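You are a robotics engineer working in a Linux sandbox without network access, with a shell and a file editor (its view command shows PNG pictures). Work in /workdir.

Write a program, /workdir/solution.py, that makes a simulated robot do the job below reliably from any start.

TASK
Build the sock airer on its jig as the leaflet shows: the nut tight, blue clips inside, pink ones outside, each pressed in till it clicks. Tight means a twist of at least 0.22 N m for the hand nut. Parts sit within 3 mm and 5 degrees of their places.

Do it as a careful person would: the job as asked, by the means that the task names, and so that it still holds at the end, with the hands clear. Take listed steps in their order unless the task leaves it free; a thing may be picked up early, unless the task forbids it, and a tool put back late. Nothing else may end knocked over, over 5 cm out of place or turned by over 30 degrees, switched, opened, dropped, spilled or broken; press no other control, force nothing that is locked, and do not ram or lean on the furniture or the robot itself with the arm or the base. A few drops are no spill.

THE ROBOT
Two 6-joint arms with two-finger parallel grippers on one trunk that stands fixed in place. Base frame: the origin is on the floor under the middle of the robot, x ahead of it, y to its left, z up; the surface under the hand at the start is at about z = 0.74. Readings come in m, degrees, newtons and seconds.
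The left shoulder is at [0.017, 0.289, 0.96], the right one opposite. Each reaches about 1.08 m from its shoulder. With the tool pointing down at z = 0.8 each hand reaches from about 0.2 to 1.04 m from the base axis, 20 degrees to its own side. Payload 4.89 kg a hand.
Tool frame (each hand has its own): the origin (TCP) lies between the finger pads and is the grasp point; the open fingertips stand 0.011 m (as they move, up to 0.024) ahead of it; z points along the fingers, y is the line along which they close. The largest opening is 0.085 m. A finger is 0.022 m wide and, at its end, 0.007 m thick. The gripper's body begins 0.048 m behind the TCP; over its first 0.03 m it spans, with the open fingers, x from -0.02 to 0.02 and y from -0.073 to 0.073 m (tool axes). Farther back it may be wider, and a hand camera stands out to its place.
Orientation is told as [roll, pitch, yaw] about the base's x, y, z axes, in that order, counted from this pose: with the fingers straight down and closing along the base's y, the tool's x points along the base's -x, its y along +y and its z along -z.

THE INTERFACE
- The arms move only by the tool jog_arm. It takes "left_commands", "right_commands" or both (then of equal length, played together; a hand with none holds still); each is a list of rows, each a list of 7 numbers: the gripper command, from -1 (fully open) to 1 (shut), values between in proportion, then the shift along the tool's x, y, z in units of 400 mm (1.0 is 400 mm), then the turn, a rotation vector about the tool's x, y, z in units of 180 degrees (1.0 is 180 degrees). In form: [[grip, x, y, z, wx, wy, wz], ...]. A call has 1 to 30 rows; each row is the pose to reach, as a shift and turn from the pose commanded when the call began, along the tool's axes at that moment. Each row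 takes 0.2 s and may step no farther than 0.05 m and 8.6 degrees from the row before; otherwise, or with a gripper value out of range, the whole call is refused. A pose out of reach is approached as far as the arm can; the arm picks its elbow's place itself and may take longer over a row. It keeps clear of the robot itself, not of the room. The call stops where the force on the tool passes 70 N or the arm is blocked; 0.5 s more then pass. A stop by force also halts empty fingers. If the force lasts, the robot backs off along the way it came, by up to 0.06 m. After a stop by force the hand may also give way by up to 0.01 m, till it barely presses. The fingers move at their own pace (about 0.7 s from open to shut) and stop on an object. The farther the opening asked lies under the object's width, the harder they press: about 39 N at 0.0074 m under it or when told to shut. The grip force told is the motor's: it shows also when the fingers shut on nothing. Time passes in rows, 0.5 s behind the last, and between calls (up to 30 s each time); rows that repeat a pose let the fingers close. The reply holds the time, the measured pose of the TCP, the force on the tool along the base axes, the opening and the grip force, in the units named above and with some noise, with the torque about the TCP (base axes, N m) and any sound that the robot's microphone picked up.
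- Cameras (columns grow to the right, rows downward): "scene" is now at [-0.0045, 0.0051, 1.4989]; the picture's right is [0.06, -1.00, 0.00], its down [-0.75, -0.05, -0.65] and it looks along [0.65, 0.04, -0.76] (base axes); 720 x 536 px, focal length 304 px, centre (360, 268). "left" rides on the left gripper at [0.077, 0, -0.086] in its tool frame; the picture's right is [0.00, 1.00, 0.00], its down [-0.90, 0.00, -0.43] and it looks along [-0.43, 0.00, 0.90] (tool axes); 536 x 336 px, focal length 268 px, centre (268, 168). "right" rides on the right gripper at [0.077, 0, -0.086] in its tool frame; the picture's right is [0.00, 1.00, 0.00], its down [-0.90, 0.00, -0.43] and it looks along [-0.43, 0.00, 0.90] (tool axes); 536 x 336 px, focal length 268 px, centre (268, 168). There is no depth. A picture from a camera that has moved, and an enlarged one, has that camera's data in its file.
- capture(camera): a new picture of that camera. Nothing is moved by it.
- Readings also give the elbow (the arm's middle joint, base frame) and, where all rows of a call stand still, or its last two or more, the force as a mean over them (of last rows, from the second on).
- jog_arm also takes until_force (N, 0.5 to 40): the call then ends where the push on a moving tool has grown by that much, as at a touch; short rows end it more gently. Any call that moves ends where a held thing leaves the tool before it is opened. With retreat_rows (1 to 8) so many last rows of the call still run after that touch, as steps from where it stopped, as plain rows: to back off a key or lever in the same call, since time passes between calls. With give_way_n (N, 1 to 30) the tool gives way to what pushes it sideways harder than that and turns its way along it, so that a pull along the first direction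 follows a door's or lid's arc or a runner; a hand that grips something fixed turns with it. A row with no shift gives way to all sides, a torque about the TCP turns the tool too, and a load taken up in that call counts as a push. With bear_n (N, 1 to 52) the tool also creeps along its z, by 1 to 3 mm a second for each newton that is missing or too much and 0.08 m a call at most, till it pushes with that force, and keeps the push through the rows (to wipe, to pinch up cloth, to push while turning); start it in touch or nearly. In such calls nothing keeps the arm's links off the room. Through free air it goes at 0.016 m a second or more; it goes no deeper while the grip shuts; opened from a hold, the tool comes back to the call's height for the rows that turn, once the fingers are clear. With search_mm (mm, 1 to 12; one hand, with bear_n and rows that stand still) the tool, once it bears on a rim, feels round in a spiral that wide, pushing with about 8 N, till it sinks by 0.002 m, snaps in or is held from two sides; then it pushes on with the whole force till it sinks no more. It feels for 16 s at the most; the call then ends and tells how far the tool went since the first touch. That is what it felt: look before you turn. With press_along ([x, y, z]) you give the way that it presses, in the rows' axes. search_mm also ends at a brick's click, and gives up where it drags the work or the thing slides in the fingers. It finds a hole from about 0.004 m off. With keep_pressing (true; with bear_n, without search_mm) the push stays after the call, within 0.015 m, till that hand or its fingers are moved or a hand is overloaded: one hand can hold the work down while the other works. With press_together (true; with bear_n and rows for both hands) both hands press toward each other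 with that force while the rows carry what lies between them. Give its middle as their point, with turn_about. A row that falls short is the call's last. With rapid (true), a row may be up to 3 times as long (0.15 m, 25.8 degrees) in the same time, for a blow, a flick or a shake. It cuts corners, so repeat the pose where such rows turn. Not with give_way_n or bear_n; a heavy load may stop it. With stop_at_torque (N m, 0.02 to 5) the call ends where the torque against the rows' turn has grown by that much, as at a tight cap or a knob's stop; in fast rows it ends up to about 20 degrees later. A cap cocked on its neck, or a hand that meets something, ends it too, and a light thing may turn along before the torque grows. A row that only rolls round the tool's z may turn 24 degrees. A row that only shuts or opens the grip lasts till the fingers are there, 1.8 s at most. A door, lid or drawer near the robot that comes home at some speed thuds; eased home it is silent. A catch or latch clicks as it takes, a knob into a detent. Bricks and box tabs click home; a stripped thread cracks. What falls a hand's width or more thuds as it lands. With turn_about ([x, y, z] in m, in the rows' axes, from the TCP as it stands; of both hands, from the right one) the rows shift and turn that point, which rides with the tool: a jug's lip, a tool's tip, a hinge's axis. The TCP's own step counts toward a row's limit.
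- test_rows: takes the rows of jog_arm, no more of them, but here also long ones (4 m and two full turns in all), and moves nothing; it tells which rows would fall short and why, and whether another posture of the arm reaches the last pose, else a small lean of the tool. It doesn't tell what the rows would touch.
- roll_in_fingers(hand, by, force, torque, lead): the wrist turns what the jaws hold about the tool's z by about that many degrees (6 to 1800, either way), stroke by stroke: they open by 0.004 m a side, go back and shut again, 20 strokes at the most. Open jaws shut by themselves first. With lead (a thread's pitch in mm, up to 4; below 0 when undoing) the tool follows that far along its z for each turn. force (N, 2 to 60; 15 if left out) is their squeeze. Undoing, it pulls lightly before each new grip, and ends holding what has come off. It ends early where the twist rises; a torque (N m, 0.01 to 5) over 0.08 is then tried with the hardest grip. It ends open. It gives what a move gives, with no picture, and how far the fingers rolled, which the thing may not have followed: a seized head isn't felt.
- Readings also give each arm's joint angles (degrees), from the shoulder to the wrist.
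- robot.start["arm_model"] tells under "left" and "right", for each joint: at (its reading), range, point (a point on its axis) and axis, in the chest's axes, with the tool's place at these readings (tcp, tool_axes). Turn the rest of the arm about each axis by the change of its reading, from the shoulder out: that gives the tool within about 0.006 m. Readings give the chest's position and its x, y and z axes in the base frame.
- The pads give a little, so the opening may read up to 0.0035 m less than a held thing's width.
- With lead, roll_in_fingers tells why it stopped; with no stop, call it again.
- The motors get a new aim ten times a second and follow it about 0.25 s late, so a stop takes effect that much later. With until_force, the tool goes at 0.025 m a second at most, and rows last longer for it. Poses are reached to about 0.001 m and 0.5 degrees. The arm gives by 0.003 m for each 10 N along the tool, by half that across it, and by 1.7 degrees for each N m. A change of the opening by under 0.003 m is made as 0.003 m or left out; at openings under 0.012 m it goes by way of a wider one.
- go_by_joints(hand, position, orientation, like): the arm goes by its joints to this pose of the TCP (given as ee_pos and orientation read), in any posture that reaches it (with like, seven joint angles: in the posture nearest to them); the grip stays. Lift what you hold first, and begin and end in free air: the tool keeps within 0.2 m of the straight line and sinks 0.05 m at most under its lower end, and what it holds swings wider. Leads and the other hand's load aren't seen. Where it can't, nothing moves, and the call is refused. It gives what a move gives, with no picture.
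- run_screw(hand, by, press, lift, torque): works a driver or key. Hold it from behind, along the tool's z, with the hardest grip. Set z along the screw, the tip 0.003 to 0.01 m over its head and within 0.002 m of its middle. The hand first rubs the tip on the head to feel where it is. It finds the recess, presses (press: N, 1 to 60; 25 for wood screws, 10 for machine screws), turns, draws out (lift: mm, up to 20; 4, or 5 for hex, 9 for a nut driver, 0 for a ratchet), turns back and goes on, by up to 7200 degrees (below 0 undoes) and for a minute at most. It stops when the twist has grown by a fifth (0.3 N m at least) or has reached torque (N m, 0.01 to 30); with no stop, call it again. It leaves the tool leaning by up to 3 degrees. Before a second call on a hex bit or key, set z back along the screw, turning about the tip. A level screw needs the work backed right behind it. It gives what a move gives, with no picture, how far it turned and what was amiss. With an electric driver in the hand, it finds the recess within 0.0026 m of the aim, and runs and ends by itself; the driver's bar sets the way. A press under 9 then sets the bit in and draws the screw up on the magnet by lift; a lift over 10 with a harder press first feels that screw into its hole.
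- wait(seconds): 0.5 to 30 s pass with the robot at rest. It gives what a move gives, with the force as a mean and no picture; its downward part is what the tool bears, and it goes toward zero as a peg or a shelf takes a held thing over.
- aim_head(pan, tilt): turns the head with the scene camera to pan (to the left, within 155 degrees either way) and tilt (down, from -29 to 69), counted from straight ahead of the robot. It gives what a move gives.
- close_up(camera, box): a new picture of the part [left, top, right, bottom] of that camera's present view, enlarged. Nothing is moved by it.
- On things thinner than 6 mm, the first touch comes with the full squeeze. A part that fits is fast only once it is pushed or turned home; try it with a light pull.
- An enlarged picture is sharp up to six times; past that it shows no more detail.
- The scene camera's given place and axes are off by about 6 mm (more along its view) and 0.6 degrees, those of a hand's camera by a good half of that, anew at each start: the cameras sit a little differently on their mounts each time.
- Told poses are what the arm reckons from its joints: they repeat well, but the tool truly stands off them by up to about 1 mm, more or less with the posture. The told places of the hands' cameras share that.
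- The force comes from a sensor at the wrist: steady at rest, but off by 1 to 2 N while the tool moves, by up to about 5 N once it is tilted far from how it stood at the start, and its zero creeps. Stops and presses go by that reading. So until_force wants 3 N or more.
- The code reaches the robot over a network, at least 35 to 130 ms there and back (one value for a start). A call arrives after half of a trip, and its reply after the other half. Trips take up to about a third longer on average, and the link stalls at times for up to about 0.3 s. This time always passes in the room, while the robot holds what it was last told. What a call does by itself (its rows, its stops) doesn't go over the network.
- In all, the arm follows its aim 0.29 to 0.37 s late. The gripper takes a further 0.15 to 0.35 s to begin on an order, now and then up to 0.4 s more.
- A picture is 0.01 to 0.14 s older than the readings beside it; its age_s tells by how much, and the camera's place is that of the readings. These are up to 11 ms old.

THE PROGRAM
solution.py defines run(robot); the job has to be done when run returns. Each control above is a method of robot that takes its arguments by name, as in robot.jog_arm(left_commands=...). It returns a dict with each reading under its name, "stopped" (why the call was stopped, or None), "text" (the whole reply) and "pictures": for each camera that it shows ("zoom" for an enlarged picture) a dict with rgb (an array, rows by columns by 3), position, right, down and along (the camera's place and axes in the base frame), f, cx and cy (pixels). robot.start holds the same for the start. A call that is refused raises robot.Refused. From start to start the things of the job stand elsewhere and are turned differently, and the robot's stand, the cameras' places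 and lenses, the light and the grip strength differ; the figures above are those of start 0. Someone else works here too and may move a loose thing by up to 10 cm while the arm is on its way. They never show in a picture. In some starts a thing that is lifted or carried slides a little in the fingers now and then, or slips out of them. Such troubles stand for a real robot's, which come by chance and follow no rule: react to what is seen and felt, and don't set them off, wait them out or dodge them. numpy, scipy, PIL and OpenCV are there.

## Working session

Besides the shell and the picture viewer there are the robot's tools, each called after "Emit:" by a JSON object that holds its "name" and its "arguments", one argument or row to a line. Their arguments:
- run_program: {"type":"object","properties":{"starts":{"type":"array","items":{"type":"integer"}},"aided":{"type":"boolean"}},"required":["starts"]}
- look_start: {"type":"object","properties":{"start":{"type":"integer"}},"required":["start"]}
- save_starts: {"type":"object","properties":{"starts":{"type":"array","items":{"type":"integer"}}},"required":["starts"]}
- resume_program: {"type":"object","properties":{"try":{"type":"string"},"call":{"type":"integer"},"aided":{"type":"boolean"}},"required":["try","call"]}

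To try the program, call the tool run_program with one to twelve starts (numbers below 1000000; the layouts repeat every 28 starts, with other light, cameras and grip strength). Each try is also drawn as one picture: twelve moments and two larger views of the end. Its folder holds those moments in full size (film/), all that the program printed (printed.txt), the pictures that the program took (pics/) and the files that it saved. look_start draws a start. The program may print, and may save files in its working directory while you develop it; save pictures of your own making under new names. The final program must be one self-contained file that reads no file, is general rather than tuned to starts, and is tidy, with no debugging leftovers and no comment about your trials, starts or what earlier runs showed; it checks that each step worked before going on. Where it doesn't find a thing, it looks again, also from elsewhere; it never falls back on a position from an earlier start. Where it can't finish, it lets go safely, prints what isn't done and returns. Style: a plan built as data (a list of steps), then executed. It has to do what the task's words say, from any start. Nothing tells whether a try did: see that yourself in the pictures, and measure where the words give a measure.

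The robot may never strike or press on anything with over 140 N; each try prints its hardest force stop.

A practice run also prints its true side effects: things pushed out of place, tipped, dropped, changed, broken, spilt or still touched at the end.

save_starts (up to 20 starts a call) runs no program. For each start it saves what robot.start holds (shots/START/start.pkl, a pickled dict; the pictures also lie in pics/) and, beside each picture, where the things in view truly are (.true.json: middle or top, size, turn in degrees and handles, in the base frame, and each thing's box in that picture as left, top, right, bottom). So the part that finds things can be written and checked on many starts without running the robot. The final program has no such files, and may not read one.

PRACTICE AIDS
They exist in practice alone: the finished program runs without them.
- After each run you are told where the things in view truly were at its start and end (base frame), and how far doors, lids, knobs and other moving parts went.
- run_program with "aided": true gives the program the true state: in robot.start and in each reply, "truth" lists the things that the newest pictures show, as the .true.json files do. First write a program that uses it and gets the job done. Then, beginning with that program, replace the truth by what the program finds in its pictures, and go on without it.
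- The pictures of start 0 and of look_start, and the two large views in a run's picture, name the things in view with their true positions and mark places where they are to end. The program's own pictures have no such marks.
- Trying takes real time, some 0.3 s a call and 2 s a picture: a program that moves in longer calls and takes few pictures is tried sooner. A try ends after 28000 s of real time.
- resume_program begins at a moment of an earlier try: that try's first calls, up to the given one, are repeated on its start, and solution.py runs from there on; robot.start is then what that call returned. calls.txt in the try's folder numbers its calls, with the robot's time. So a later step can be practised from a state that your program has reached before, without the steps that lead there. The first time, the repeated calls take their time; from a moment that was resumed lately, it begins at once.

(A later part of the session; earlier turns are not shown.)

```bash
cd /workdir && cat src/60_handling.py
```

```text
# ---------------------------------------------------------------- choosing grasps

SLACK = 12 * MM  # how much wider than a part the fingers open
AJAR = 3 * MM    # the opening for dragging: shut fingertips would pinch what they touch
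RISE = 34 * MM   # how far over a part or a seat the hand stops to look
STEEPEST = 72    # how far the tool may lean from straight down
DETOUR = 35      # the cost of laying a part down on the way; a degree of lean costs 1
BOARD_SHIFT = 30 * MM  # well under the 5 cm by which a thing may end out of place

# How to take a part, by which way out and, once chosen, where to. It is final if the part is built in from it.
Grasp = namedtuple("Grasp", "cost part hand tool way hold width final goal for_other", defaults=[None, False])


def cost_of(grasp):
    return grasp.cost if grasp else np.inf


def holds_on(shape, T, final):
    """Ways to hold a part that lies at T: their cost, its width and the tool's pose in the part's axes.

    To be built in, a part is held from above, across its y and not by an end.
    """
    sides = [side for side in SIDES_UP[:1 if final else None] if tilt_of(T @ side) < 50]
    for side, yaw in itertools.product(sides, range(0, 360, min(shape.symmetry, 180 if final else 90))):
        axes = side @ turn("z", yaw)
        length, width, height = shape.handle[np.abs(axes[:3, :3]).argmax(0)]
        floor = shift(z=-shape.handle[2] / 2) @ axes @ shift(z=max(2 * MM - height / 2, height / 2 - 21 * MM))
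        grips = [x for x in shape.grips if width < 0.04 and abs(x) < (length / 4 if final else length / 2 + 3 * MM)]
        for (rank, x), lean in itertools.product(enumerate(grips), span(shape.lean if final else STEEPEST, 6)):
            over = 6 * np.cos(np.radians(lean)) + 11 * abs(np.sin(np.radians(lean)))
            G = floor @ shift(x, 0, over * MM) @ turn("y", lean) @ DOWNWARD @ shift(z=6 * MM - FINGERTIP)
            across, wide, deep = apply(inv(G), shape.points).T
            extra = (2 * wide[(np.abs(across) < 11 * MM) & (deep < FINGERTIP)] - width).max(initial=0)
            key_unseen, grazing = shape.key[0] * G[0, 0] < 0, max(0, -lean - 18)
            cost = 3 * rank + 5 * extra / MM + final * (15 * key_unseen + 3 * grazing)
            yield cost, width + extra, G @ shift(z=drawn_back(width + extra) - drawn_back(width))


def high_holds(T):
    """More ways to hold an upright nut, for where the jig is in the hand's way: high on its knob, from any side."""
    for (cost, width, G), yaw, lift in itertools.product(holds_on(NUT, T, False), (0, 10, 20), (0, 4, 8)):
        yield cost + 3 * lift, width, raised(turn("z", yaw) @ G, lift * MM)


def strain(hand, T):
    """What a tool's pose costs in lean and stretch; it is infinite where the hand cannot work."""
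    lean = 180 - tilt_of(T)
    if lean > STEEPEST + 2 or not hand.reaches(T, 0.006) or not hand.reaches(raised(T, RISE), 0.004):
        return np.inf
    return lean / 2 + max(0, lean - 45) + 150 * max(0, 0.06 - hand.spare_reach(T))


def squeeze(bench, hand, T, opening, solids, way=UP):
    """What the narrowness of a way out from a tool's pose costs; it is infinite where the hand does not pass."""
    body = hand.body(T, opening)
    gap = bench.gap(np.vstack([body + (*way * back, 0) for back in np.arange(4 * MM, 0.1, 0.012)]), solids)
    return 10 * max(0, 5 - gap / MM) if gap > 1.5 * MM else np.inf


def run_up(hand, T, way):
    """Where the tool begins its way in to a pose: a slanting way is begun farther out, if the hand reaches there."""
    backs = (0.09, 0.06) if way[2] < 0.99 else ()
    return moved(T, way * next((back for back in backs if hand.reaches(moved(T, way * back), 0.004)), RISE))


def way_out(bench, hand, T, opening, solids):
    """The way by which the fingers come and go, and its cost: upward along the pads if free, else backward."""
    for extra, way in ((0, unit(UP - T[:3, 1] * T[2, 1])), (15, -T[:3, 2])):
        cost, start = extra + squeeze(bench, hand, T, opening, solids, way), run_up(hand, T, way)
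        if cost < np.inf and hand.reaches(start) and squeeze(bench, hand, start, opening, solids) < np.inf:
            return way, cost
    return UP, np.inf


def grasps(bench, part, T, final, held=None):
    """All ways in which a hand could take the part if it lay at T, or if the other held it there in that grasp."""
    solids = bench.solids([part]) + (held.hand.solids(T @ inv(held.hold), held.width) if held else [])
    hands = [bench.other(held.hand)] if held else bench.hands

    def possible(ways_to_hold):
        for (cost, width, G), hand in itertools.product(ways_to_hold, hands):
            cost += strain(hand, T @ G)
            way, narrow = way_out(bench, hand, T @ G, width + SLACK, solids) if cost < np.inf else (UP, cost)
            if narrow < np.inf:
                cost += narrow + 10 * apart(hand.pose, T)[0] + 50 * bench.missed(T @ G)
                yield Grasp(cost, part, hand, T @ G, way, inv(G), width, final)

    found = list(possible(holds_on(part.shape, T, final)))
    return found if found or final or part.shape is not NUT or tilt_of(T) > 50 else list(possible(high_holds(T)))


def best_grasp(bench, candidates, goal):
    """Of grasps on one part, the best for putting it at the goal, or None."""
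    if not candidates:
        return None
    best, part = None, candidates[0].part
    solids, ends = bench.solids([part]), spread(goal, yaws=range(0, 360, part.shape.symmetry))
    for grasp, end in itertools.product(sorted(candidates, key=cost_of), ends):
        if grasp.cost >= cost_of(best):
            break
        hand, T = grasp.hand, end @ inv(grasp.hold)
        cost = grasp.cost + strain(hand, T)
        if cost < cost_of(best):
            cost += 0.01 * abs(hand.roll(grasp.tool) - hand.roll(T))
        if cost < cost_of(best):
            cost += squeeze(bench, hand, T, grasp.width + SLACK, solids)
            best = min(best, grasp._replace(cost=cost, goal=end), key=cost_of)
    return best


def first_grasp(bench, candidates, groups):
    """The best grasp for the first of these groups of places in which any can be served, or None."""
    bests = (min((best_grasp(bench, candidates, T) for T in group), key=cost_of, default=None) for group in groups)
    return next(filter(None, bests), None)


def on_ground(bench, T, beyond=0.0):
    """Whether a pose is among the places where things were seen to lie, or no farther beyond them than this."""
    return cv2.pointPolygonTest(bench.ground, T[:2, 3], True) > -beyond


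def remoteness(place):
    """How far a place is from where both hands work best."""
    return np.hypot(place[0] - 0.5, place[1])


def table_places(bench, part, sides):
    """For each of these sides up, a dozen new poses at which the part can rest on the table, clear of all else."""
    solids = bench.solids([part]) + JIG.solids_at(bench.jig.pose, 0.045)
    spots = sorted(itertools.product(np.arange(0.4, 0.9, 0.04), span(0.6, 0.04)), key=remoteness)
    for side in sides:
        rest = shift(z=bench.table - apply(side, part.shape.edges[:, :3])[:, 2].min()) @ side
        poses = (shift(*spot) @ turn("z", yaw) @ rest for spot in spots for yaw in range(0, 360, 90))
        new = (T for T in poses if on_ground(bench, T) and np.greater(apart(T, part.pose), (0.1, 45)).any())
        yield from itertools.islice((T for T in new if clearance(balls_at(T, part.shape.balls), solids) > 0.02), 12)


def rest_places(bench, part):
    return [table_places(bench, part, sides) for sides in part.shape.rests]


def ready_places(bench, part):
    """Poses at which the part can wait the right way up: on the table or, for a clip, in the board."""
    if part.shape is not CLIP:
        return table_places(bench, part, SIDES_UP[:1])
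    return [T for board in bench.loose(BOARD, "wood") for T in board.pose @ BOARD_SEATS
            if clearance(balls_at(T, CLIP.balls), bench.solids([part, board])) > 0.005]


def offered(bench, grasp):
    """The grasp with a goal at which it holds a clip upright by its legs, in the air before the other hand, or None."""
    hand = grasp.hand
    place = np.array((0.5, -0.15 * np.sign(hand.shoulder[1]), bench.table + 0.27))
    goal = pose(place) @ turn("z", bearing(place - hand.shoulder) - bearing(grasp.hold[2, :3]))
    T = goal @ inv(grasp.hold)
    by_legs = apply(T, (0, 0, FINGERTIP))[2] < place[2] - 0.035
    if by_legs and -0.35 < T[2, 2] < 0.15 and hand.reaches(T, 0.006):
        return grasp._replace(goal=goal, for_other=True)
    return None


def stops_for(bench, part, firsts):
    """Those of the grasps that bring the part to a stop the right way up, with their goals."""
    upright = firsts
    if part.shape is CLIP:
        upright = [grasp for grasp in firsts if grasp.hold[2, 2] < -0.8 and abs(grasp.hold[1, 1]) >= 0.9 * part.fallen]
    if upright:
        yield from (best_grasp(bench, upright, place) for place in ready_places(bench, part))
    if part.shape is CLIP:
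        yield from (offered(bench, grasp) for grasp in firsts)


def choose_grasp(bench, parts, goal):
    """The first grasp on the cheapest way of one of these parts to the goal, or None.

    The way is direct, or has a stop the right way up; a fallen part may need a rest on another side before that.
    """
    best = None
    for part in parts:
        if cost_of(best) > 15:
            best = min(best, best_grasp(bench, grasps(bench, part, part.pose, True), goal), key=cost_of)
    for part in parts:
        firsts = grasps(bench, part, part.pose, False) if cost_of(best) > DETOUR + 25 else []
        for first in sorted(stops_for(bench, part, firsts), key=cost_of):
            if cost_of(first) + DETOUR < cost_of(best):
                second = best_grasp(bench, grasps(bench, part, first.goal, True, first.for_other and first), goal)
                best = min(best, first._replace(cost=first.cost + DETOUR + cost_of(second)), key=cost_of)
        if part.fallen and not best:
            best = first_grasp(bench, firsts, rest_places(bench, part))
    return best


# ---------------------------------------------------------------- handling

def holds(hand):
    return hand.width > 0.006


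def confirm(bench, hand, part):
    """Measures the part under the hand anew; returns whether it lies about as it was thought to."""
    view = hand.snap(part.points).behind(bench.solids([part]))
    T, seen = locate(view, part.shape, part.colour, part.pose)
    distance, angle = apart(T, part.pose)
    if seen < 0.45 or distance > 0.006 or angle > 12:
        bench.forget(part)
        return False
    part.pose = ribbed_face([view], T) if part.shape is ARM else T
    upturned = apart(part.pose, T)[1] > 90
    part.fallen = part.fallen or upturned
    return not upturned


def release(hand, way=UP * RISE):
    """Lets go of the part where it is and draws the fingers clear of it."""
    hand.load.pose = hand.load_pose
    hand.grip(hand.width + SLACK)
    hand.load = None
    hand.move(moved(hand.pose, way), 0.008)


def come_near(bench, hand, T, way):
    """Brings the tool near to a pose, down this way out; a pose that it cannot get to is noted as missed."""
    bench.misses.append(T)
    bench.go(hand, run_up(hand, T, way))
    if apart(hand.pose, T)[0] > RISE + 0.012:
        hand.move(moved(T, way * RISE), 0.01)
    bench.misses.pop()


def pick(bench, grasp):
    """Takes a part as chosen, unless a last look shows that it has been moved."""
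    part, hand, way, bench.grasp = grasp.part, grasp.hand, grasp.way, grasp
    hand.grip(grasp.width + SLACK)
    come_near(bench, hand, grasp.tool, way)
    if not confirm(bench, hand, part):
        return
    tool, other = part.pose @ inv(grasp.hold), bench.other(hand)
    hand.settle(moved(tool, way * RISE), (0, 0, FINGERTIP))
    if hand.feel(-way * RISE, 5, 3 * MM):
        hand.move(moved(hand.pose, way * MM))
    leeway = 3.5 * MM if grasp.final else 6 * MM
    if (hand.pose - tool)[:3, 3] @ way < leeway:
        hand.grip(0)
    if not holds(hand) or hand.width > grasp.width + leeway:
        hand.grip(grasp.width + SLACK)
        hand.move(moved(hand.pose, way * RISE), 0.008)
        bench.forget(part)
        bench.misses.append(tool)
        raise Trouble(f"the fingers did not get the {part}")
    offset = apply(inv(hand.pose), part.pose[:3, 3]) - grasp.hold[:3, 3]
    hand.load, hand.hold = part, moved(grasp.hold, offset * (1, 0, 1))
    if other.load:
        release(other, -other.pose[:3, 2] * 0.06)
    elif hand.feel(way * 0.016, 15, 5 * MM):
        raise Trouble(f"the {part} did not come up")


def fit_load(hand, view, play, pivot=(0, 0, FINGERTIP - 0.008), pitches=(0,), across=(0,), down=(0,)):
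    """The best fit of a held part that may have turned about a point of the tool, and slid by so many mm."""
    if not holds(hand):
        raise Trouble(f"the {hand.load} is no longer in the fingers")
    shape, hinge = hand.load.shape, hand.pose @ pose(pivot)
    colour = None if shape is CLIP else hand.load.colour
    turned = spread(hinge, pitches=pitches) @ inv(hinge) @ hand.load_pose
    steps = [pose((x * unit(hinge[:3, 0] * (1, 1, 0)) - z * UP) * MM) for x in across for z in down]
    guess = view.best_of(shape, colour, np.concatenate([step @ turned for step in steps]), 0.6 * MM)
    return fit([view], shape, colour, guess, play, 1.8 * MM)


def measure_hold(hand, view):
    """Measures how the part lies in the fingers: as it was thought to, a little slid, or far off."""
    play, enough = play_on(hand.hold[1, :3], 3, 2, 0.4), 0.6 if hand.load.shape is CLIP else 0.7
    T, seen = fit_load(hand, view, play)
    others = [fit_load(hand, view, play, down=np.arange(0, 16, 0.5))]
    if seen < max(enough + 0.1, others[0][1] - 0.12):
        others += [fit_load(hand, view, play + 1, pitches=pitch + span(8, 2), across=span(16, 1), down=span(10, 1))
                   for pitch in span(32, 16)]
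    if best_seen(others)[1] > seen + 0.12:
        T, seen = best_seen(others)
    if seen < enough:
        raise Trouble(f"the {hand.load} is not made out in the fingers")
    hand.hold = inv(hand.pose) @ T


def clip_unmoved(hand, view):
    """Whether the clip looks as if it had not slid in the fingers."""
    T, seen = fit_load(hand, view, (0.15, 0.5, 0.3, 0.3, 0.12, 0.1))
    distance, hand.hold = apart(T, hand.load_pose)[0], inv(hand.pose) @ T
    return seen > 0.8 and distance < 1.25 * MM


def gauge_clip(bench, hand, goal):
    """Measures how a clip lies in the fingers while it is held as for the goal.

    Seen nearly end on, a shift down looks like one to the side, so its stud is first touched to the jig's ring.
    """
    ring = apply(bench.jig.pose, np.c_[polygon(0.11, 12)[1::2], np.zeros(6)])
    overs = [moved(goal, spot + UP * RISE - apply(goal, CLIP.key)) @ inv(hand.hold) for spot in ring]
    bench.go(hand, min(overs, key=lambda T: strain(hand, raised(T, -RISE)) + 100 * apart(T, hand.pose)[0]
                       + squeeze(bench, hand, raised(T, -RISE), hand.width, bench.solids())))
    touched = hand.feel(-UP * (RISE + 0.016), 4, 1 * MM)
    hand.hold = inv(hand.pose) @ raised(hand.load_pose, ring[0, 2] - apply(hand.load_pose, CLIP.key)[2])
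    hand.move(raised(hand.pose, RISE), 0.008)
    view, stud = hand.snap(apply(hand.load_pose, CLIP.points), 0.014), apply(hand.hold, CLIP.key)
    play = play_on(hand.hold[1, :3], 3, 2, 0.4) * (1, 1, 0.03, 1, 1, 1)
    T, seen = best_seen(fit_load(hand, view, play, stud, pitch + span(4, 1), span(24, 0.5))
                        for pitch in sorted(span(24, 8), key=abs))
    if not touched or seen < 0.7:
        raise Trouble(f"the {hand.load} is not made out in the fingers")
    hand.hold = inv(hand.pose) @ T


def past_load(bench, hand, view, T, base):
    """The view with the hand's load, at the tool's pose T, and all that stands on the base in its way."""
    beneath = [base, bench.jig, *bench.loose(BOARD, "wood")]
    return view.behind(bench.solids(beneath, 1.5 * MM) + hand.load.shape.solids_at(T @ hand.hold, 1.5 * MM))


def lookout(bench, hand, base, over, marks):
    """The free pose nearest to the one over a seat from which the camera sees a good share of these marks."""
    axes = unit(over[:3, :2].T * (1, 1, 0))
    steps = sorted(itertools.product(np.arange(-0.08, 0.03, 0.02), span(0.04, 0.02)), key=np.linalg.norm)
    poses = [moved(over, step @ axes) for step in steps]
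    poses = [T for T in poses if hand.reaches(T) and bench.room(hand, [T]) > 0.006]
    shown = [past_load(bench, hand, hand.outlook(T), T, base).shows(marks).sum() for T in poses]
    return next((T for T, count in zip(poses, shown) if count >= 0.6 * max(shown)), over)


def line_up(bench, hand, base, seat, height, in_doubt):
    """Looks at the held part and at its seat on the base, and brings it to this height over the seat."""
    part, over = hand.load, raised(base.pose @ seat @ inv(hand.hold), RISE)
    rims = apply(base.pose, base.shape.edges[base.shape.edges[:, 8] > 0.5, :3])
    distances = np.linalg.norm(rims - apply(base.pose @ seat, part.shape.key), axis=1)
    marks = rims[distances < (0.03 if base.shape is ARM else 0.08)]
    outlook = lookout(bench, hand, base, over, marks)
    bench.go(hand, outlook)
    view = hand.snap(np.vstack([marks, apply(hand.load_pose, part.shape.points)]), 0.006)
    to_gauge = part.shape is CLIP and (in_doubt or not clip_unmoved(hand, view))
    if part.shape is not CLIP:
        measure_hold(hand, view)
    view, guess = past_load(bench, hand, view, hand.pose, base), base.pose
    if base.shape is ARM:
        guess = view.best_of(ARM, base.colour, [bench.swung(guess, angle) for angle in span(4, 0.25)], 0.5 * MM)
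    T, seen = fit([view], base.shape, base.colour, guess, KNOWN)
    if seen > 0.5:
        base.pose = T
    if to_gauge:
        gauge_clip(bench, hand, base.pose @ seat)
    seated = base.pose @ seat @ inv(hand.hold)
    if apart(hand.pose, raised(seated, RISE))[0] > 0.012:
        bench.go(hand, raised(seated, RISE))
    hand.settle(raised(seated, height), apply(hand.hold, part.shape.key))


def engage(bench, hand, base, seat, brink, drop):
    """Lowers the held part toward its seat until it is at least drop below the brink.

    Where it stops on the brink, it is aimed anew and tried at more and more places round the aim.
    """
    asides = np.vstack([(0, 0)] + [polygon(0.7 * MM * ring, 6 * ring) for ring in (1, 2, 3)])
    for count in (1, 7, len(asides)):
        line_up(bench, hand, base, seat, brink + 5 * MM, in_doubt=hand.load.fallen or count > 1)
        seated, highs = base.pose @ seat @ inv(hand.hold), []
        for aside in asides[:count]:
            if highs:
                hand.settle(shift(*aside, max(highs) + 3 * MM) @ seated, apply(hand.hold, hand.load.shape.key))
            if not hand.feel(-UP * (brink + 0.016), 4, 0.8 * MM) or not holds(hand):
                raise Trouble(f"the {hand.load} does not meet its seat")
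            highs.append(hand.load_pose[2, 3] - (base.pose @ seat)[2, 3])
            if highs[-1] < np.clip(np.median(highs), brink, brink + drop) - drop:
                return
            hand.move(raised(hand.pose, max(brink - highs[-1], 0) + 5 * MM), 0.008)
        hand.move(raised(seated, RISE), 0.008)
    raise Trouble(f"the {hand.load} stops {highs[0] / MM:.0f} mm over its seat")


def set_down(bench, hand, goal):
    """Puts the held part on the table, or a clip into the board."""
    part = hand.load
    part.fallen = tilt_of(goal) > 1
    if part.shape is CLIP and not part.fallen:
        engage(bench, hand, Part(SOCKET, "wood", raised(goal, -CLIP_HEIGHT)), shift(z=CLIP_HEIGHT), CLIP_STUD, 5 * MM)
    else:
        bench.go(hand, raised(goal @ inv(hand.hold), RISE))
        measure_hold(hand, hand.snap(apply(hand.load_pose, part.shape.points)))
        hand.settle(raised(goal @ inv(hand.hold), 0.008))
        hand.feel(-UP * 0.016, 4, 1 * MM)
    release(hand)
    part.pose = goal
    confirm(bench, hand, part)


def put_aside(bench, hand):
    """Frees the hand: neatly if that can be done, else by lowering the part, as it hangs, to the bare table."""
    part = hand.load
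    held = [bench.grasp._replace(hand=hand, tool=hand.pose, hold=hand.hold, width=hand.width)]
    neat = first_grasp(bench, held, [ready_places(bench, part), *rest_places(bench, part)])
    if neat:
        with contextlib.suppress(Trouble):
            set_down(bench, hand, neat.goal)
    if hand.load and holds(hand):
        sides = (pose(axes=(T @ hand.hold)[:3, :3]) for T in (hand.pose, DOWNWARD))
        places = ([raised(T, RISE) for T in table_places(bench, part, [side])] for side in sides)
        rough = first_grasp(bench, held, places)
        if rough:
            with contextlib.suppress(NoWay):
                bench.go(hand, rough.goal @ inv(rough.hold))
        hand.feel(-UP * (hand.pose[2, 3] - bench.table), 4)
        release(hand)
        bench.forget(part)


def hand_over(bench, held, goal):
    """Holds a clip up by its legs and takes it by its head with the other hand; returns that hand's grasp."""
    giver, part = held.hand, held.part
    bench.go(giver, held.goal @ inv(held.hold))
    measure_hold(giver, giver.snap(apply(giver.load_pose, part.shape.points)))
    part.pose = giver.load_pose
    grasp = best_grasp(bench, grasps(bench, part, part.pose, True, held._replace(hold=giver.hold)), goal)
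    if grasp:
        pick(bench, grasp)
    if giver.load:
        raise Trouble(f"the {part} did not pass from hand to hand")
    return grasp


def fingertip_on(point, axes):
    """The pose with these axes at which the shut fingers' lowest point is at this point, and that lowest point."""
    lowest = (-np.clip(0.07 * axes[2, 0], -0.01, 0.01), 0, FINGERTIP)
    return pose(point - axes[:3, :3] @ lowest, axes[:3, :3]), lowest


def touches_at(bench, points, solids):
    """The ways to bring the fingertips to one of the points: their cost, the hand, the tool's pose and its way out."""
    for point, hand, heading, lean in itertools.product(points, bench.hands, range(0, 360, 30), span(STEEPEST, 9)):
        T, _ = fingertip_on(point, turn("ZY", (heading, lean)) @ DOWNWARD)
        cost = strain(hand, T) + 300 * np.linalg.norm(point - points.mean(0))
        if cost < np.inf:
            way, narrow = way_out(bench, hand, T, AJAR, solids)
            if narrow < np.inf:
                yield cost + narrow + 50 * bench.missed(T), hand, T, way


def drag(bench, touches, step, solids):
    """Drags a thing by this step under the fingertips; returns whether one of the touches had room for that."""
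    steps = [pose(step * k) for k in np.linspace(0, 1, 12)]
    for _, hand, T, way in sorted(touches, key=lambda touch: touch[0])[:40]:
        if all(strain(hand, step @ T) + squeeze(bench, hand, step @ T, AJAR, solids, way) < np.inf for step in steps):
            bench.misses.append(T)
            hand.grip(AJAR)
            come_near(bench, hand, T, way)
            if hand.feel(-way * RISE, 4, 1 * MM) or hand.feel(-UP * 0.011, 4, 1 * MM):
                hand.play([step @ raised(hand.pose, -3 * MM) for step in steps], until_force=20)
            hand.move(moved(hand.pose, way * RISE), 0.008)
            return True
    return False


def awkwardness(bench, part, T):
    """How hard a part would be to take if it lay at T; where no hand can, it counts how far in under the jig it is."""
    cost = min(map(cost_of, grasps(bench, part, T, False)), default=np.inf)
    inward = max(0, 0.2 - np.linalg.norm((apply(T, part.shape.points).mean(0) - bench.jig.pose[:3, 3])[:2]))
    return np.clip(cost, 40, 200 + inward / MM) + 200 * remoteness(T[:3, 3])


def drag_free(bench, part):
    """Drags a lying part to a less awkward place; returns whether there was a way to."""
    solids, balls = bench.solids([part]), balls_at(part.pose, part.shape.balls)
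    tops = np.array([ball[:3] + UP * ball[3] for ball in balls if ball[3] > 5 * MM])
    tops = tops[~hidden(tops + UP * 4 * MM, tops[0] + UP, part.shape.solids_at(part.pose))]
    touches, options = list(touches_at(bench, tops, solids)), []
    for length, angle in itertools.product((0.025, 0.045, 0.07, 0.1) if touches else (), range(0, 360, 30)):
        step = turn("z", bearing(balls[-1] - balls[0]) + angle)[:3, 0] * length
        goal = moved(part.pose, step)
        room = clearance(np.vstack([balls_at(pose(step * k), balls) for k in np.linspace(0, 1, 12)[1:]]), solids)
        if (room >= min(2.5 * MM, clearance(balls, solids) - 3 * MM)
                and on_ground(bench, goal, 0.04 if part.shape is ARM else 0.3)):
            options.append((awkwardness(bench, part, goal) + 400 * length + 40 * bench.missed(goal), step, goal))
    for _, step, goal in sorted(options, key=lambda option: option[0]):
        if drag(bench, touches, step, solids):
            part.pose = goal
            bench.forget(part)
            bench.misses.append(goal)
            return True
    return False


def drag_board(bench, clip):
    """Drags the board a little from the jig, once only, if this clip stands close to it; returns whether it did."""
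    away, boards = (clip.pose - bench.jig.pose)[:3, 3] * (1, 1, 0), bench.loose(BOARD, "wood")
    if bench.board_dragged or np.linalg.norm(away) > 0.18 or not boards:
        return False
    riders, step = boards + standing_clips(bench), unit(away) * BOARD_SHIFT
    touches = touches_at(bench, apply(boards[0].pose, BOARD_GAPS), bench.solids(boards))
    if drag(bench, touches, step, bench.solids(riders)):
        bench.board_dragged = True
        for part in riders:
            part.pose = moved(part.pose, step)
    return bench.board_dragged


def fetch(bench, shape, colour, goal):
    """Takes a loose part, a fallen one first, to be put at the goal; returns the hand and the goal's turn."""
    for _ in range(8):
        search(bench, shape, colour, anyhow=True)
        parts = sorted(bench.loose(shape, colour), key=lambda part: apart(part.pose, goal)[0])
        if not parts:
            raise Trouble(f"a {colour} {shape.name} is not to be found")
        fallen = [part for part in parts if part.fallen]
        on_jig = [part for part in fallen if part.points[:, 2].mean() > bench.jig.pose[2, 3]]
        standing = [part for part in parts if part in standing_clips(bench)]
        grasp = choose_grasp(bench, fallen, goal)
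        if not grasp and any(drag_free(bench, part) for part in on_jig):
            continue
        if not grasp:
            grasp = choose_grasp(bench, [part for part in parts if not part.fallen], goal)
            if cost_of(grasp) > 2 * DETOUR and any(drag_board(bench, clip) for clip in standing):
                continue
        if not grasp:
            if any(drag_free(bench, part) for part in parts if part not in standing):
                continue
            break
        pick(bench, grasp)
        if grasp.hand.load and grasp.for_other:
            grasp = hand_over(bench, grasp, goal)
        if grasp.hand.load and grasp.final:
            return grasp.hand, inv(goal) @ grasp.goal
        if grasp.hand.load:
            set_down(bench, grasp.hand, grasp.goal)
    raise Trouble(f"no hand can take the {colour} {shape.name} to its place")
```

Emit:
{"name": "run_program", "arguments": {
  "starts": [96,27,5,23],
  "aided": true
}}

```text
start 96: the program ran to its end; ended at 265 s after 110 calls; force stops 0; side effects: none; picture: runs/051_start96/film.png
truly, at the start (base frame, m): airer arm middle [0.612, 0.179, 0.747], turned 143.0 degrees; airer arm middle [0.78, 0.449, 0.747], turned -33.0 degrees; airer arm middle [0.625, 0.273, 0.747], turned 22.0 degrees; airer arm middle [0.653, 0.36, 0.747], turned 168.0 degrees; airer arm middle [0.884, 0.334, 0.747], turned 62.0 degrees; airer arm middle [0.772, 0.186, 0.747], turned -81.0 degrees; sock clip middle [0.776, -0.335, 0.778], turned 3.0 degrees; sock clip middle [0.724, -0.338, 0.778], turned 3.0 degrees; sock clip middle [0.669, -0.294, 0.778], turned 3.0 degrees; sock clip middle [0.773, -0.289, 0.778], turned 3.0 degrees; sock clip middle [0.664, -0.203, 0.778], turned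 3.0 degrees; sock clip middle [0.667, -0.248, 0.778], turned 3.0 degrees; sock clip middle [0.716, -0.2, 0.778], turned 3.0 degrees; sock clip middle [0.721, -0.292, 0.778], turned 3.0 degrees; sock clip middle [0.771, -0.243, 0.778], turned 3.0 degrees; sock clip middle [0.719, -0.246, 0.778], turned 3.0 degrees
truly, at the end (base frame, m): airer arm middle [0.612, 0.179, 0.747], turned 143.0 degrees; airer arm middle [0.78, 0.449, 0.747], turned -33.0 degrees; airer arm middle [0.625, 0.273, 0.747], turned 22.0 degrees; airer arm middle [0.653, 0.36, 0.747], turned 168.0 degrees; airer arm middle [0.884, 0.334, 0.747], turned 62.0 degrees; airer arm middle [0.772, 0.186, 0.747], turned -81.0 degrees; sock clip middle [0.776, -0.335, 0.778], turned 3.0 degrees; sock clip middle [0.724, -0.338, 0.778], turned 3.0 degrees; sock clip middle [0.669, -0.294, 0.778], turned 3.0 degrees; sock clip middle [0.773, -0.289, 0.778], turned 3.0 degrees; sock clip middle [0.664, -0.203, 0.778], turned 3.0 degrees; sock clip middle [0.667, -0.248, 0.778], turned 3.0 degrees; sock clip middle [0.716, -0.2, 0.778], turned 3.0 degrees; sock clip middle [0.721, -0.292, 0.778], turned 3.0 degrees; sock clip middle [0.771, -0.243, 0.778], turned 3.0 degrees; sock clip middle [0.719, -0.246, 0.778], turned 3.0 degrees
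no flip
nut taken
nut [800.1 319.5 763.5 | -0.00 0.00 30.03] [787.6 297.9 763.5 | -0.00 0.00 30.03] [789.0 298.2 763.5 | -0.00 0.00 80.00]
The airer is built.

start 27: the program ran to its end; ended at 513 s after 267 calls; force stops 0; side effects: none; picture: runs/051_start27/film.png
truly, at the start (base frame, m): airer arm middle [0.859, -0.08, 0.747], turned -84.0 degrees; airer arm middle [0.493, 0.053, 0.747], turned -107.0 degrees; airer arm middle [0.652, 0.128, 0.747], turned -86.0 degrees; airer arm middle [0.727, 0.226, 0.747], turned 178.0 degrees; airer arm middle [0.499, 0.424, 0.747], turned 56.0 degrees; airer arm middle [0.55, 0.304, 0.747], turned 161.0 degrees; sock clip middle [0.756, -0.475, 0.778], turned -6.0 degrees; sock clip middle [0.704, -0.469, 0.778], turned -6.0 degrees; sock clip middle [0.658, -0.418, 0.778], turned -6.0 degrees; sock clip middle [0.761, -0.429, 0.778], turned -6.0 degrees; sock clip middle [0.667, -0.327, 0.778], turned -6.0 degrees; sock clip middle [0.663, -0.372, 0.778], turned -6.0 degrees; sock clip middle [0.719, -0.332, 0.778], turned -6.0 degrees; sock clip middle [0.709, -0.424, 0.778], turned -6.0 degrees; sock clip middle [0.766, -0.383, 0.778], turned -6.0 degrees; sock clip middle [0.714, -0.378, 0.778], turned -6.0 degrees
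truly, at the end (base frame, m): airer arm middle [0.488, 0.044, 0.747], turned -106.0 degrees; airer arm middle [0.652, 0.128, 0.747], turned -86.0 degrees; airer arm middle [0.727, 0.226, 0.747], turned 178.0 degrees; airer arm middle [0.499, 0.424, 0.747], turned 56.0 degrees; airer arm middle [0.55, 0.304, 0.747], turned 161.0 degrees; sock clip middle [0.756, -0.475, 0.778], turned -6.0 degrees; sock clip middle [0.704, -0.469, 0.778], turned -6.0 degrees; sock clip middle [0.658, -0.418, 0.778], turned -6.0 degrees; sock clip middle [0.761, -0.429, 0.778], turned -6.0 degrees; sock clip middle [0.667, -0.327, 0.778], turned -6.0 degrees; sock clip middle [0.663, -0.372, 0.778], turned -6.0 degrees; sock clip middle [0.719, -0.332, 0.778], turned -6.0 degrees; sock clip middle [0.709, -0.424, 0.778], turned -6.0 degrees; sock clip middle [0.766, -0.383, 0.778], turned -6.0 degrees; sock clip middle [0.714, -0.378, 0.778], turned -6.0 degrees; sock clip middle [0.653, -0.464, 0.778], turned -6.0 degrees
flipped
take_nut: no hand can take the yellow nut to its place
take_nut: no hand can take the yellow nut to its place
take_nut: no hand can take the yellow nut to its place
Not done: take_nut, try_nut_drag, try_board

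start 5: the program ran to its end; ended at 569 s after 202 calls; force stops 0; side effects: none; picture: runs/051_start5/film.png
truly, at the start (base frame, m): airer arm middle [0.829, 0.167, 0.747], turned -4.0 degrees; airer arm middle [0.847, 0.313, 0.747], turned -80.0 degrees; airer arm middle [0.779, 0.274, 0.747], turned -87.0 degrees; airer arm middle [0.587, 0.338, 0.747], turned 18.0 degrees; airer arm middle [0.651, 0.202, 0.747], turned -144.0 degrees; airer arm middle [0.688, 0.443, 0.747], turned -67.0 degrees; sock clip middle [0.694, -0.308, 0.778], turned -37.0 degrees; sock clip middle [0.653, -0.277, 0.778], turned -37.0 degrees; sock clip middle [0.638, -0.209, 0.778], turned -37.0 degrees; sock clip middle [0.722, -0.271, 0.778], turned -37.0 degrees; sock clip middle [0.693, -0.135, 0.778], turned -37.0 degrees; sock clip middle [0.666, -0.172, 0.778], turned -37.0 degrees; sock clip middle [0.735, -0.166, 0.778], turned -37.0 degrees; sock clip middle [0.68, -0.24, 0.778], turned -37.0 degrees; sock clip middle [0.749, -0.234, 0.778], turned -37.0 degrees; sock clip middle [0.708, -0.203, 0.778], turned -37.0 degrees
truly, at the end (base frame, m): airer arm middle [0.829, 0.167, 0.747], turned -4.0 degrees; airer arm middle [0.847, 0.313, 0.747], turned -80.0 degrees; airer arm middle [0.779, 0.274, 0.747], turned -87.0 degrees; airer arm middle [0.587, 0.338, 0.747], turned 18.0 degrees; airer arm middle [0.653, 0.203, 0.747], turned -143.0 degrees; airer arm middle [0.688, 0.443, 0.747], turned -67.0 degrees; sock clip middle [0.675, -0.344, 0.778], turned -36.0 degrees; sock clip middle [0.633, -0.313, 0.778], turned -36.0 degrees; sock clip middle [0.618, -0.245, 0.778], turned -37.0 degrees; sock clip middle [0.702, -0.307,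 0.778], turned -37.0 degrees; sock clip middle [0.673, -0.171, 0.778], turned -37.0 degrees; sock clip middle [0.646, -0.208, 0.778], turned -37.0 degrees; sock clip middle [0.715, -0.202, 0.778], turned -36.0 degrees; sock clip middle [0.66, -0.276, 0.778], turned -37.0 degrees; sock clip middle [0.729, -0.27, 0.778], turned -37.0 degrees; sock clip middle [0.688, -0.239, 0.778], turned -37.0 degrees
flipped
nut taken
try_nut_drag: stopped in row 3 (left hand): the held thing left the tool; the commanded pose is now the measured one
try_nut_drag: stopped in row 3 (left hand): the held thing left the tool; the commanded pose is now the measured one
nut [639.8 279.7 763.2 | 0.00 -0.00 -30.04] [627.3 258.1 763.2 | 0.00 -0.00 -30.04] [615.4 241.8 763.2 | 0.00 -0.00 10.25]
try_board: stopped in row 3 (right hand): the held thing left the tool; the commanded pose is now the measured one
try_board: stopped in row 3 (right hand): the held thing left the tool; the commanded pose is now the measured one
try_board: stopped in row 3 (right hand): the held thing left the tool; the commanded pose is now the measured one
Not done: try_board

start 23: the program ran to its end; ended at 464 s after 190 calls; force stops 0; side effects: none; picture: runs/051_start23/film.png
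truly, at the start (base frame, m): airer arm middle [0.844, -0.103, 0.747], turned -68.0 degrees; airer arm middle [0.38, 0.165, 0.747], turned 79.0 degrees; airer arm middle [0.463, 0.131, 0.747], turned 48.0 degrees; airer arm middle [0.729, 0.352, 0.747], turned 89.0 degrees; airer arm middle [0.522, 0.282, 0.747], turned 22.0 degrees; airer arm middle [0.602, 0.442, 0.747], turned 47.0 degrees; sock clip middle [0.782, -0.388, 0.778], turned -20.0 degrees; sock clip middle [0.733, -0.371, 0.778], turned -20.0 degrees; sock clip middle [0.699, -0.31, 0.778], turned -20.0 degrees; sock clip middle [0.797, -0.345, 0.778], turned -20.0 degrees; sock clip middle [0.73, -0.223, 0.778], turned -20.0 degrees; sock clip middle [0.715, -0.267, 0.778], turned -20.0 degrees; sock clip middle [0.779, -0.241, 0.778], turned -20.0 degrees; sock clip middle [0.748, -0.327, 0.778], turned -20.0 degrees; sock clip middle [0.813, -0.302, 0.778], turned -20.0 degrees; sock clip middle [0.764, -0.284, 0.778], turned -20.0 degrees
truly, at the end (base frame, m): airer arm middle [0.844, -0.103, 0.747], turned -68.0 degrees; airer arm middle [0.38, 0.165, 0.747], turned 79.0 degrees; airer arm middle [0.462, 0.131, 0.747], turned 48.0 degrees; airer arm middle [0.729, 0.352, 0.747], turned 89.0 degrees; airer arm middle [0.522, 0.282, 0.747], turned 22.0 degrees; airer arm middle [0.602, 0.442, 0.747], turned 47.0 degrees; sock clip middle [0.782, -0.388, 0.778], turned -20.0 degrees; sock clip middle [0.733, -0.371, 0.778], turned -20.0 degrees; sock clip middle [0.699, -0.31, 0.778], turned -20.0 degrees; sock clip middle [0.797, -0.345, 0.778], turned -20.0 degrees; sock clip middle [0.73, -0.223, 0.778], turned -20.0 degrees; sock clip middle [0.715, -0.267, 0.778], turned -20.0 degrees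; sock clip middle [0.779, -0.241, 0.778], turned -20.0 degrees; sock clip middle [0.748, -0.327, 0.778], turned -20.0 degrees; sock clip middle [0.813, -0.302, 0.778], turned -20.0 degrees; sock clip middle [0.764, -0.284, 0.778], turned -20.0 degrees
flip: the yellow nut is not made out in the fingers
flipped
nut taken
try_nut_drag: stopped in row 3 (left hand): the held thing left the tool; the commanded pose is now the measured one
nut [600.3 239.8 763.9 | 0.00 0.00 119.85] [587.7 218.2 763.9 | 0.00 0.00 119.85] [575.5 198.2 763.9 | 0.00 -0.00 11.24]
The airer is built.
```

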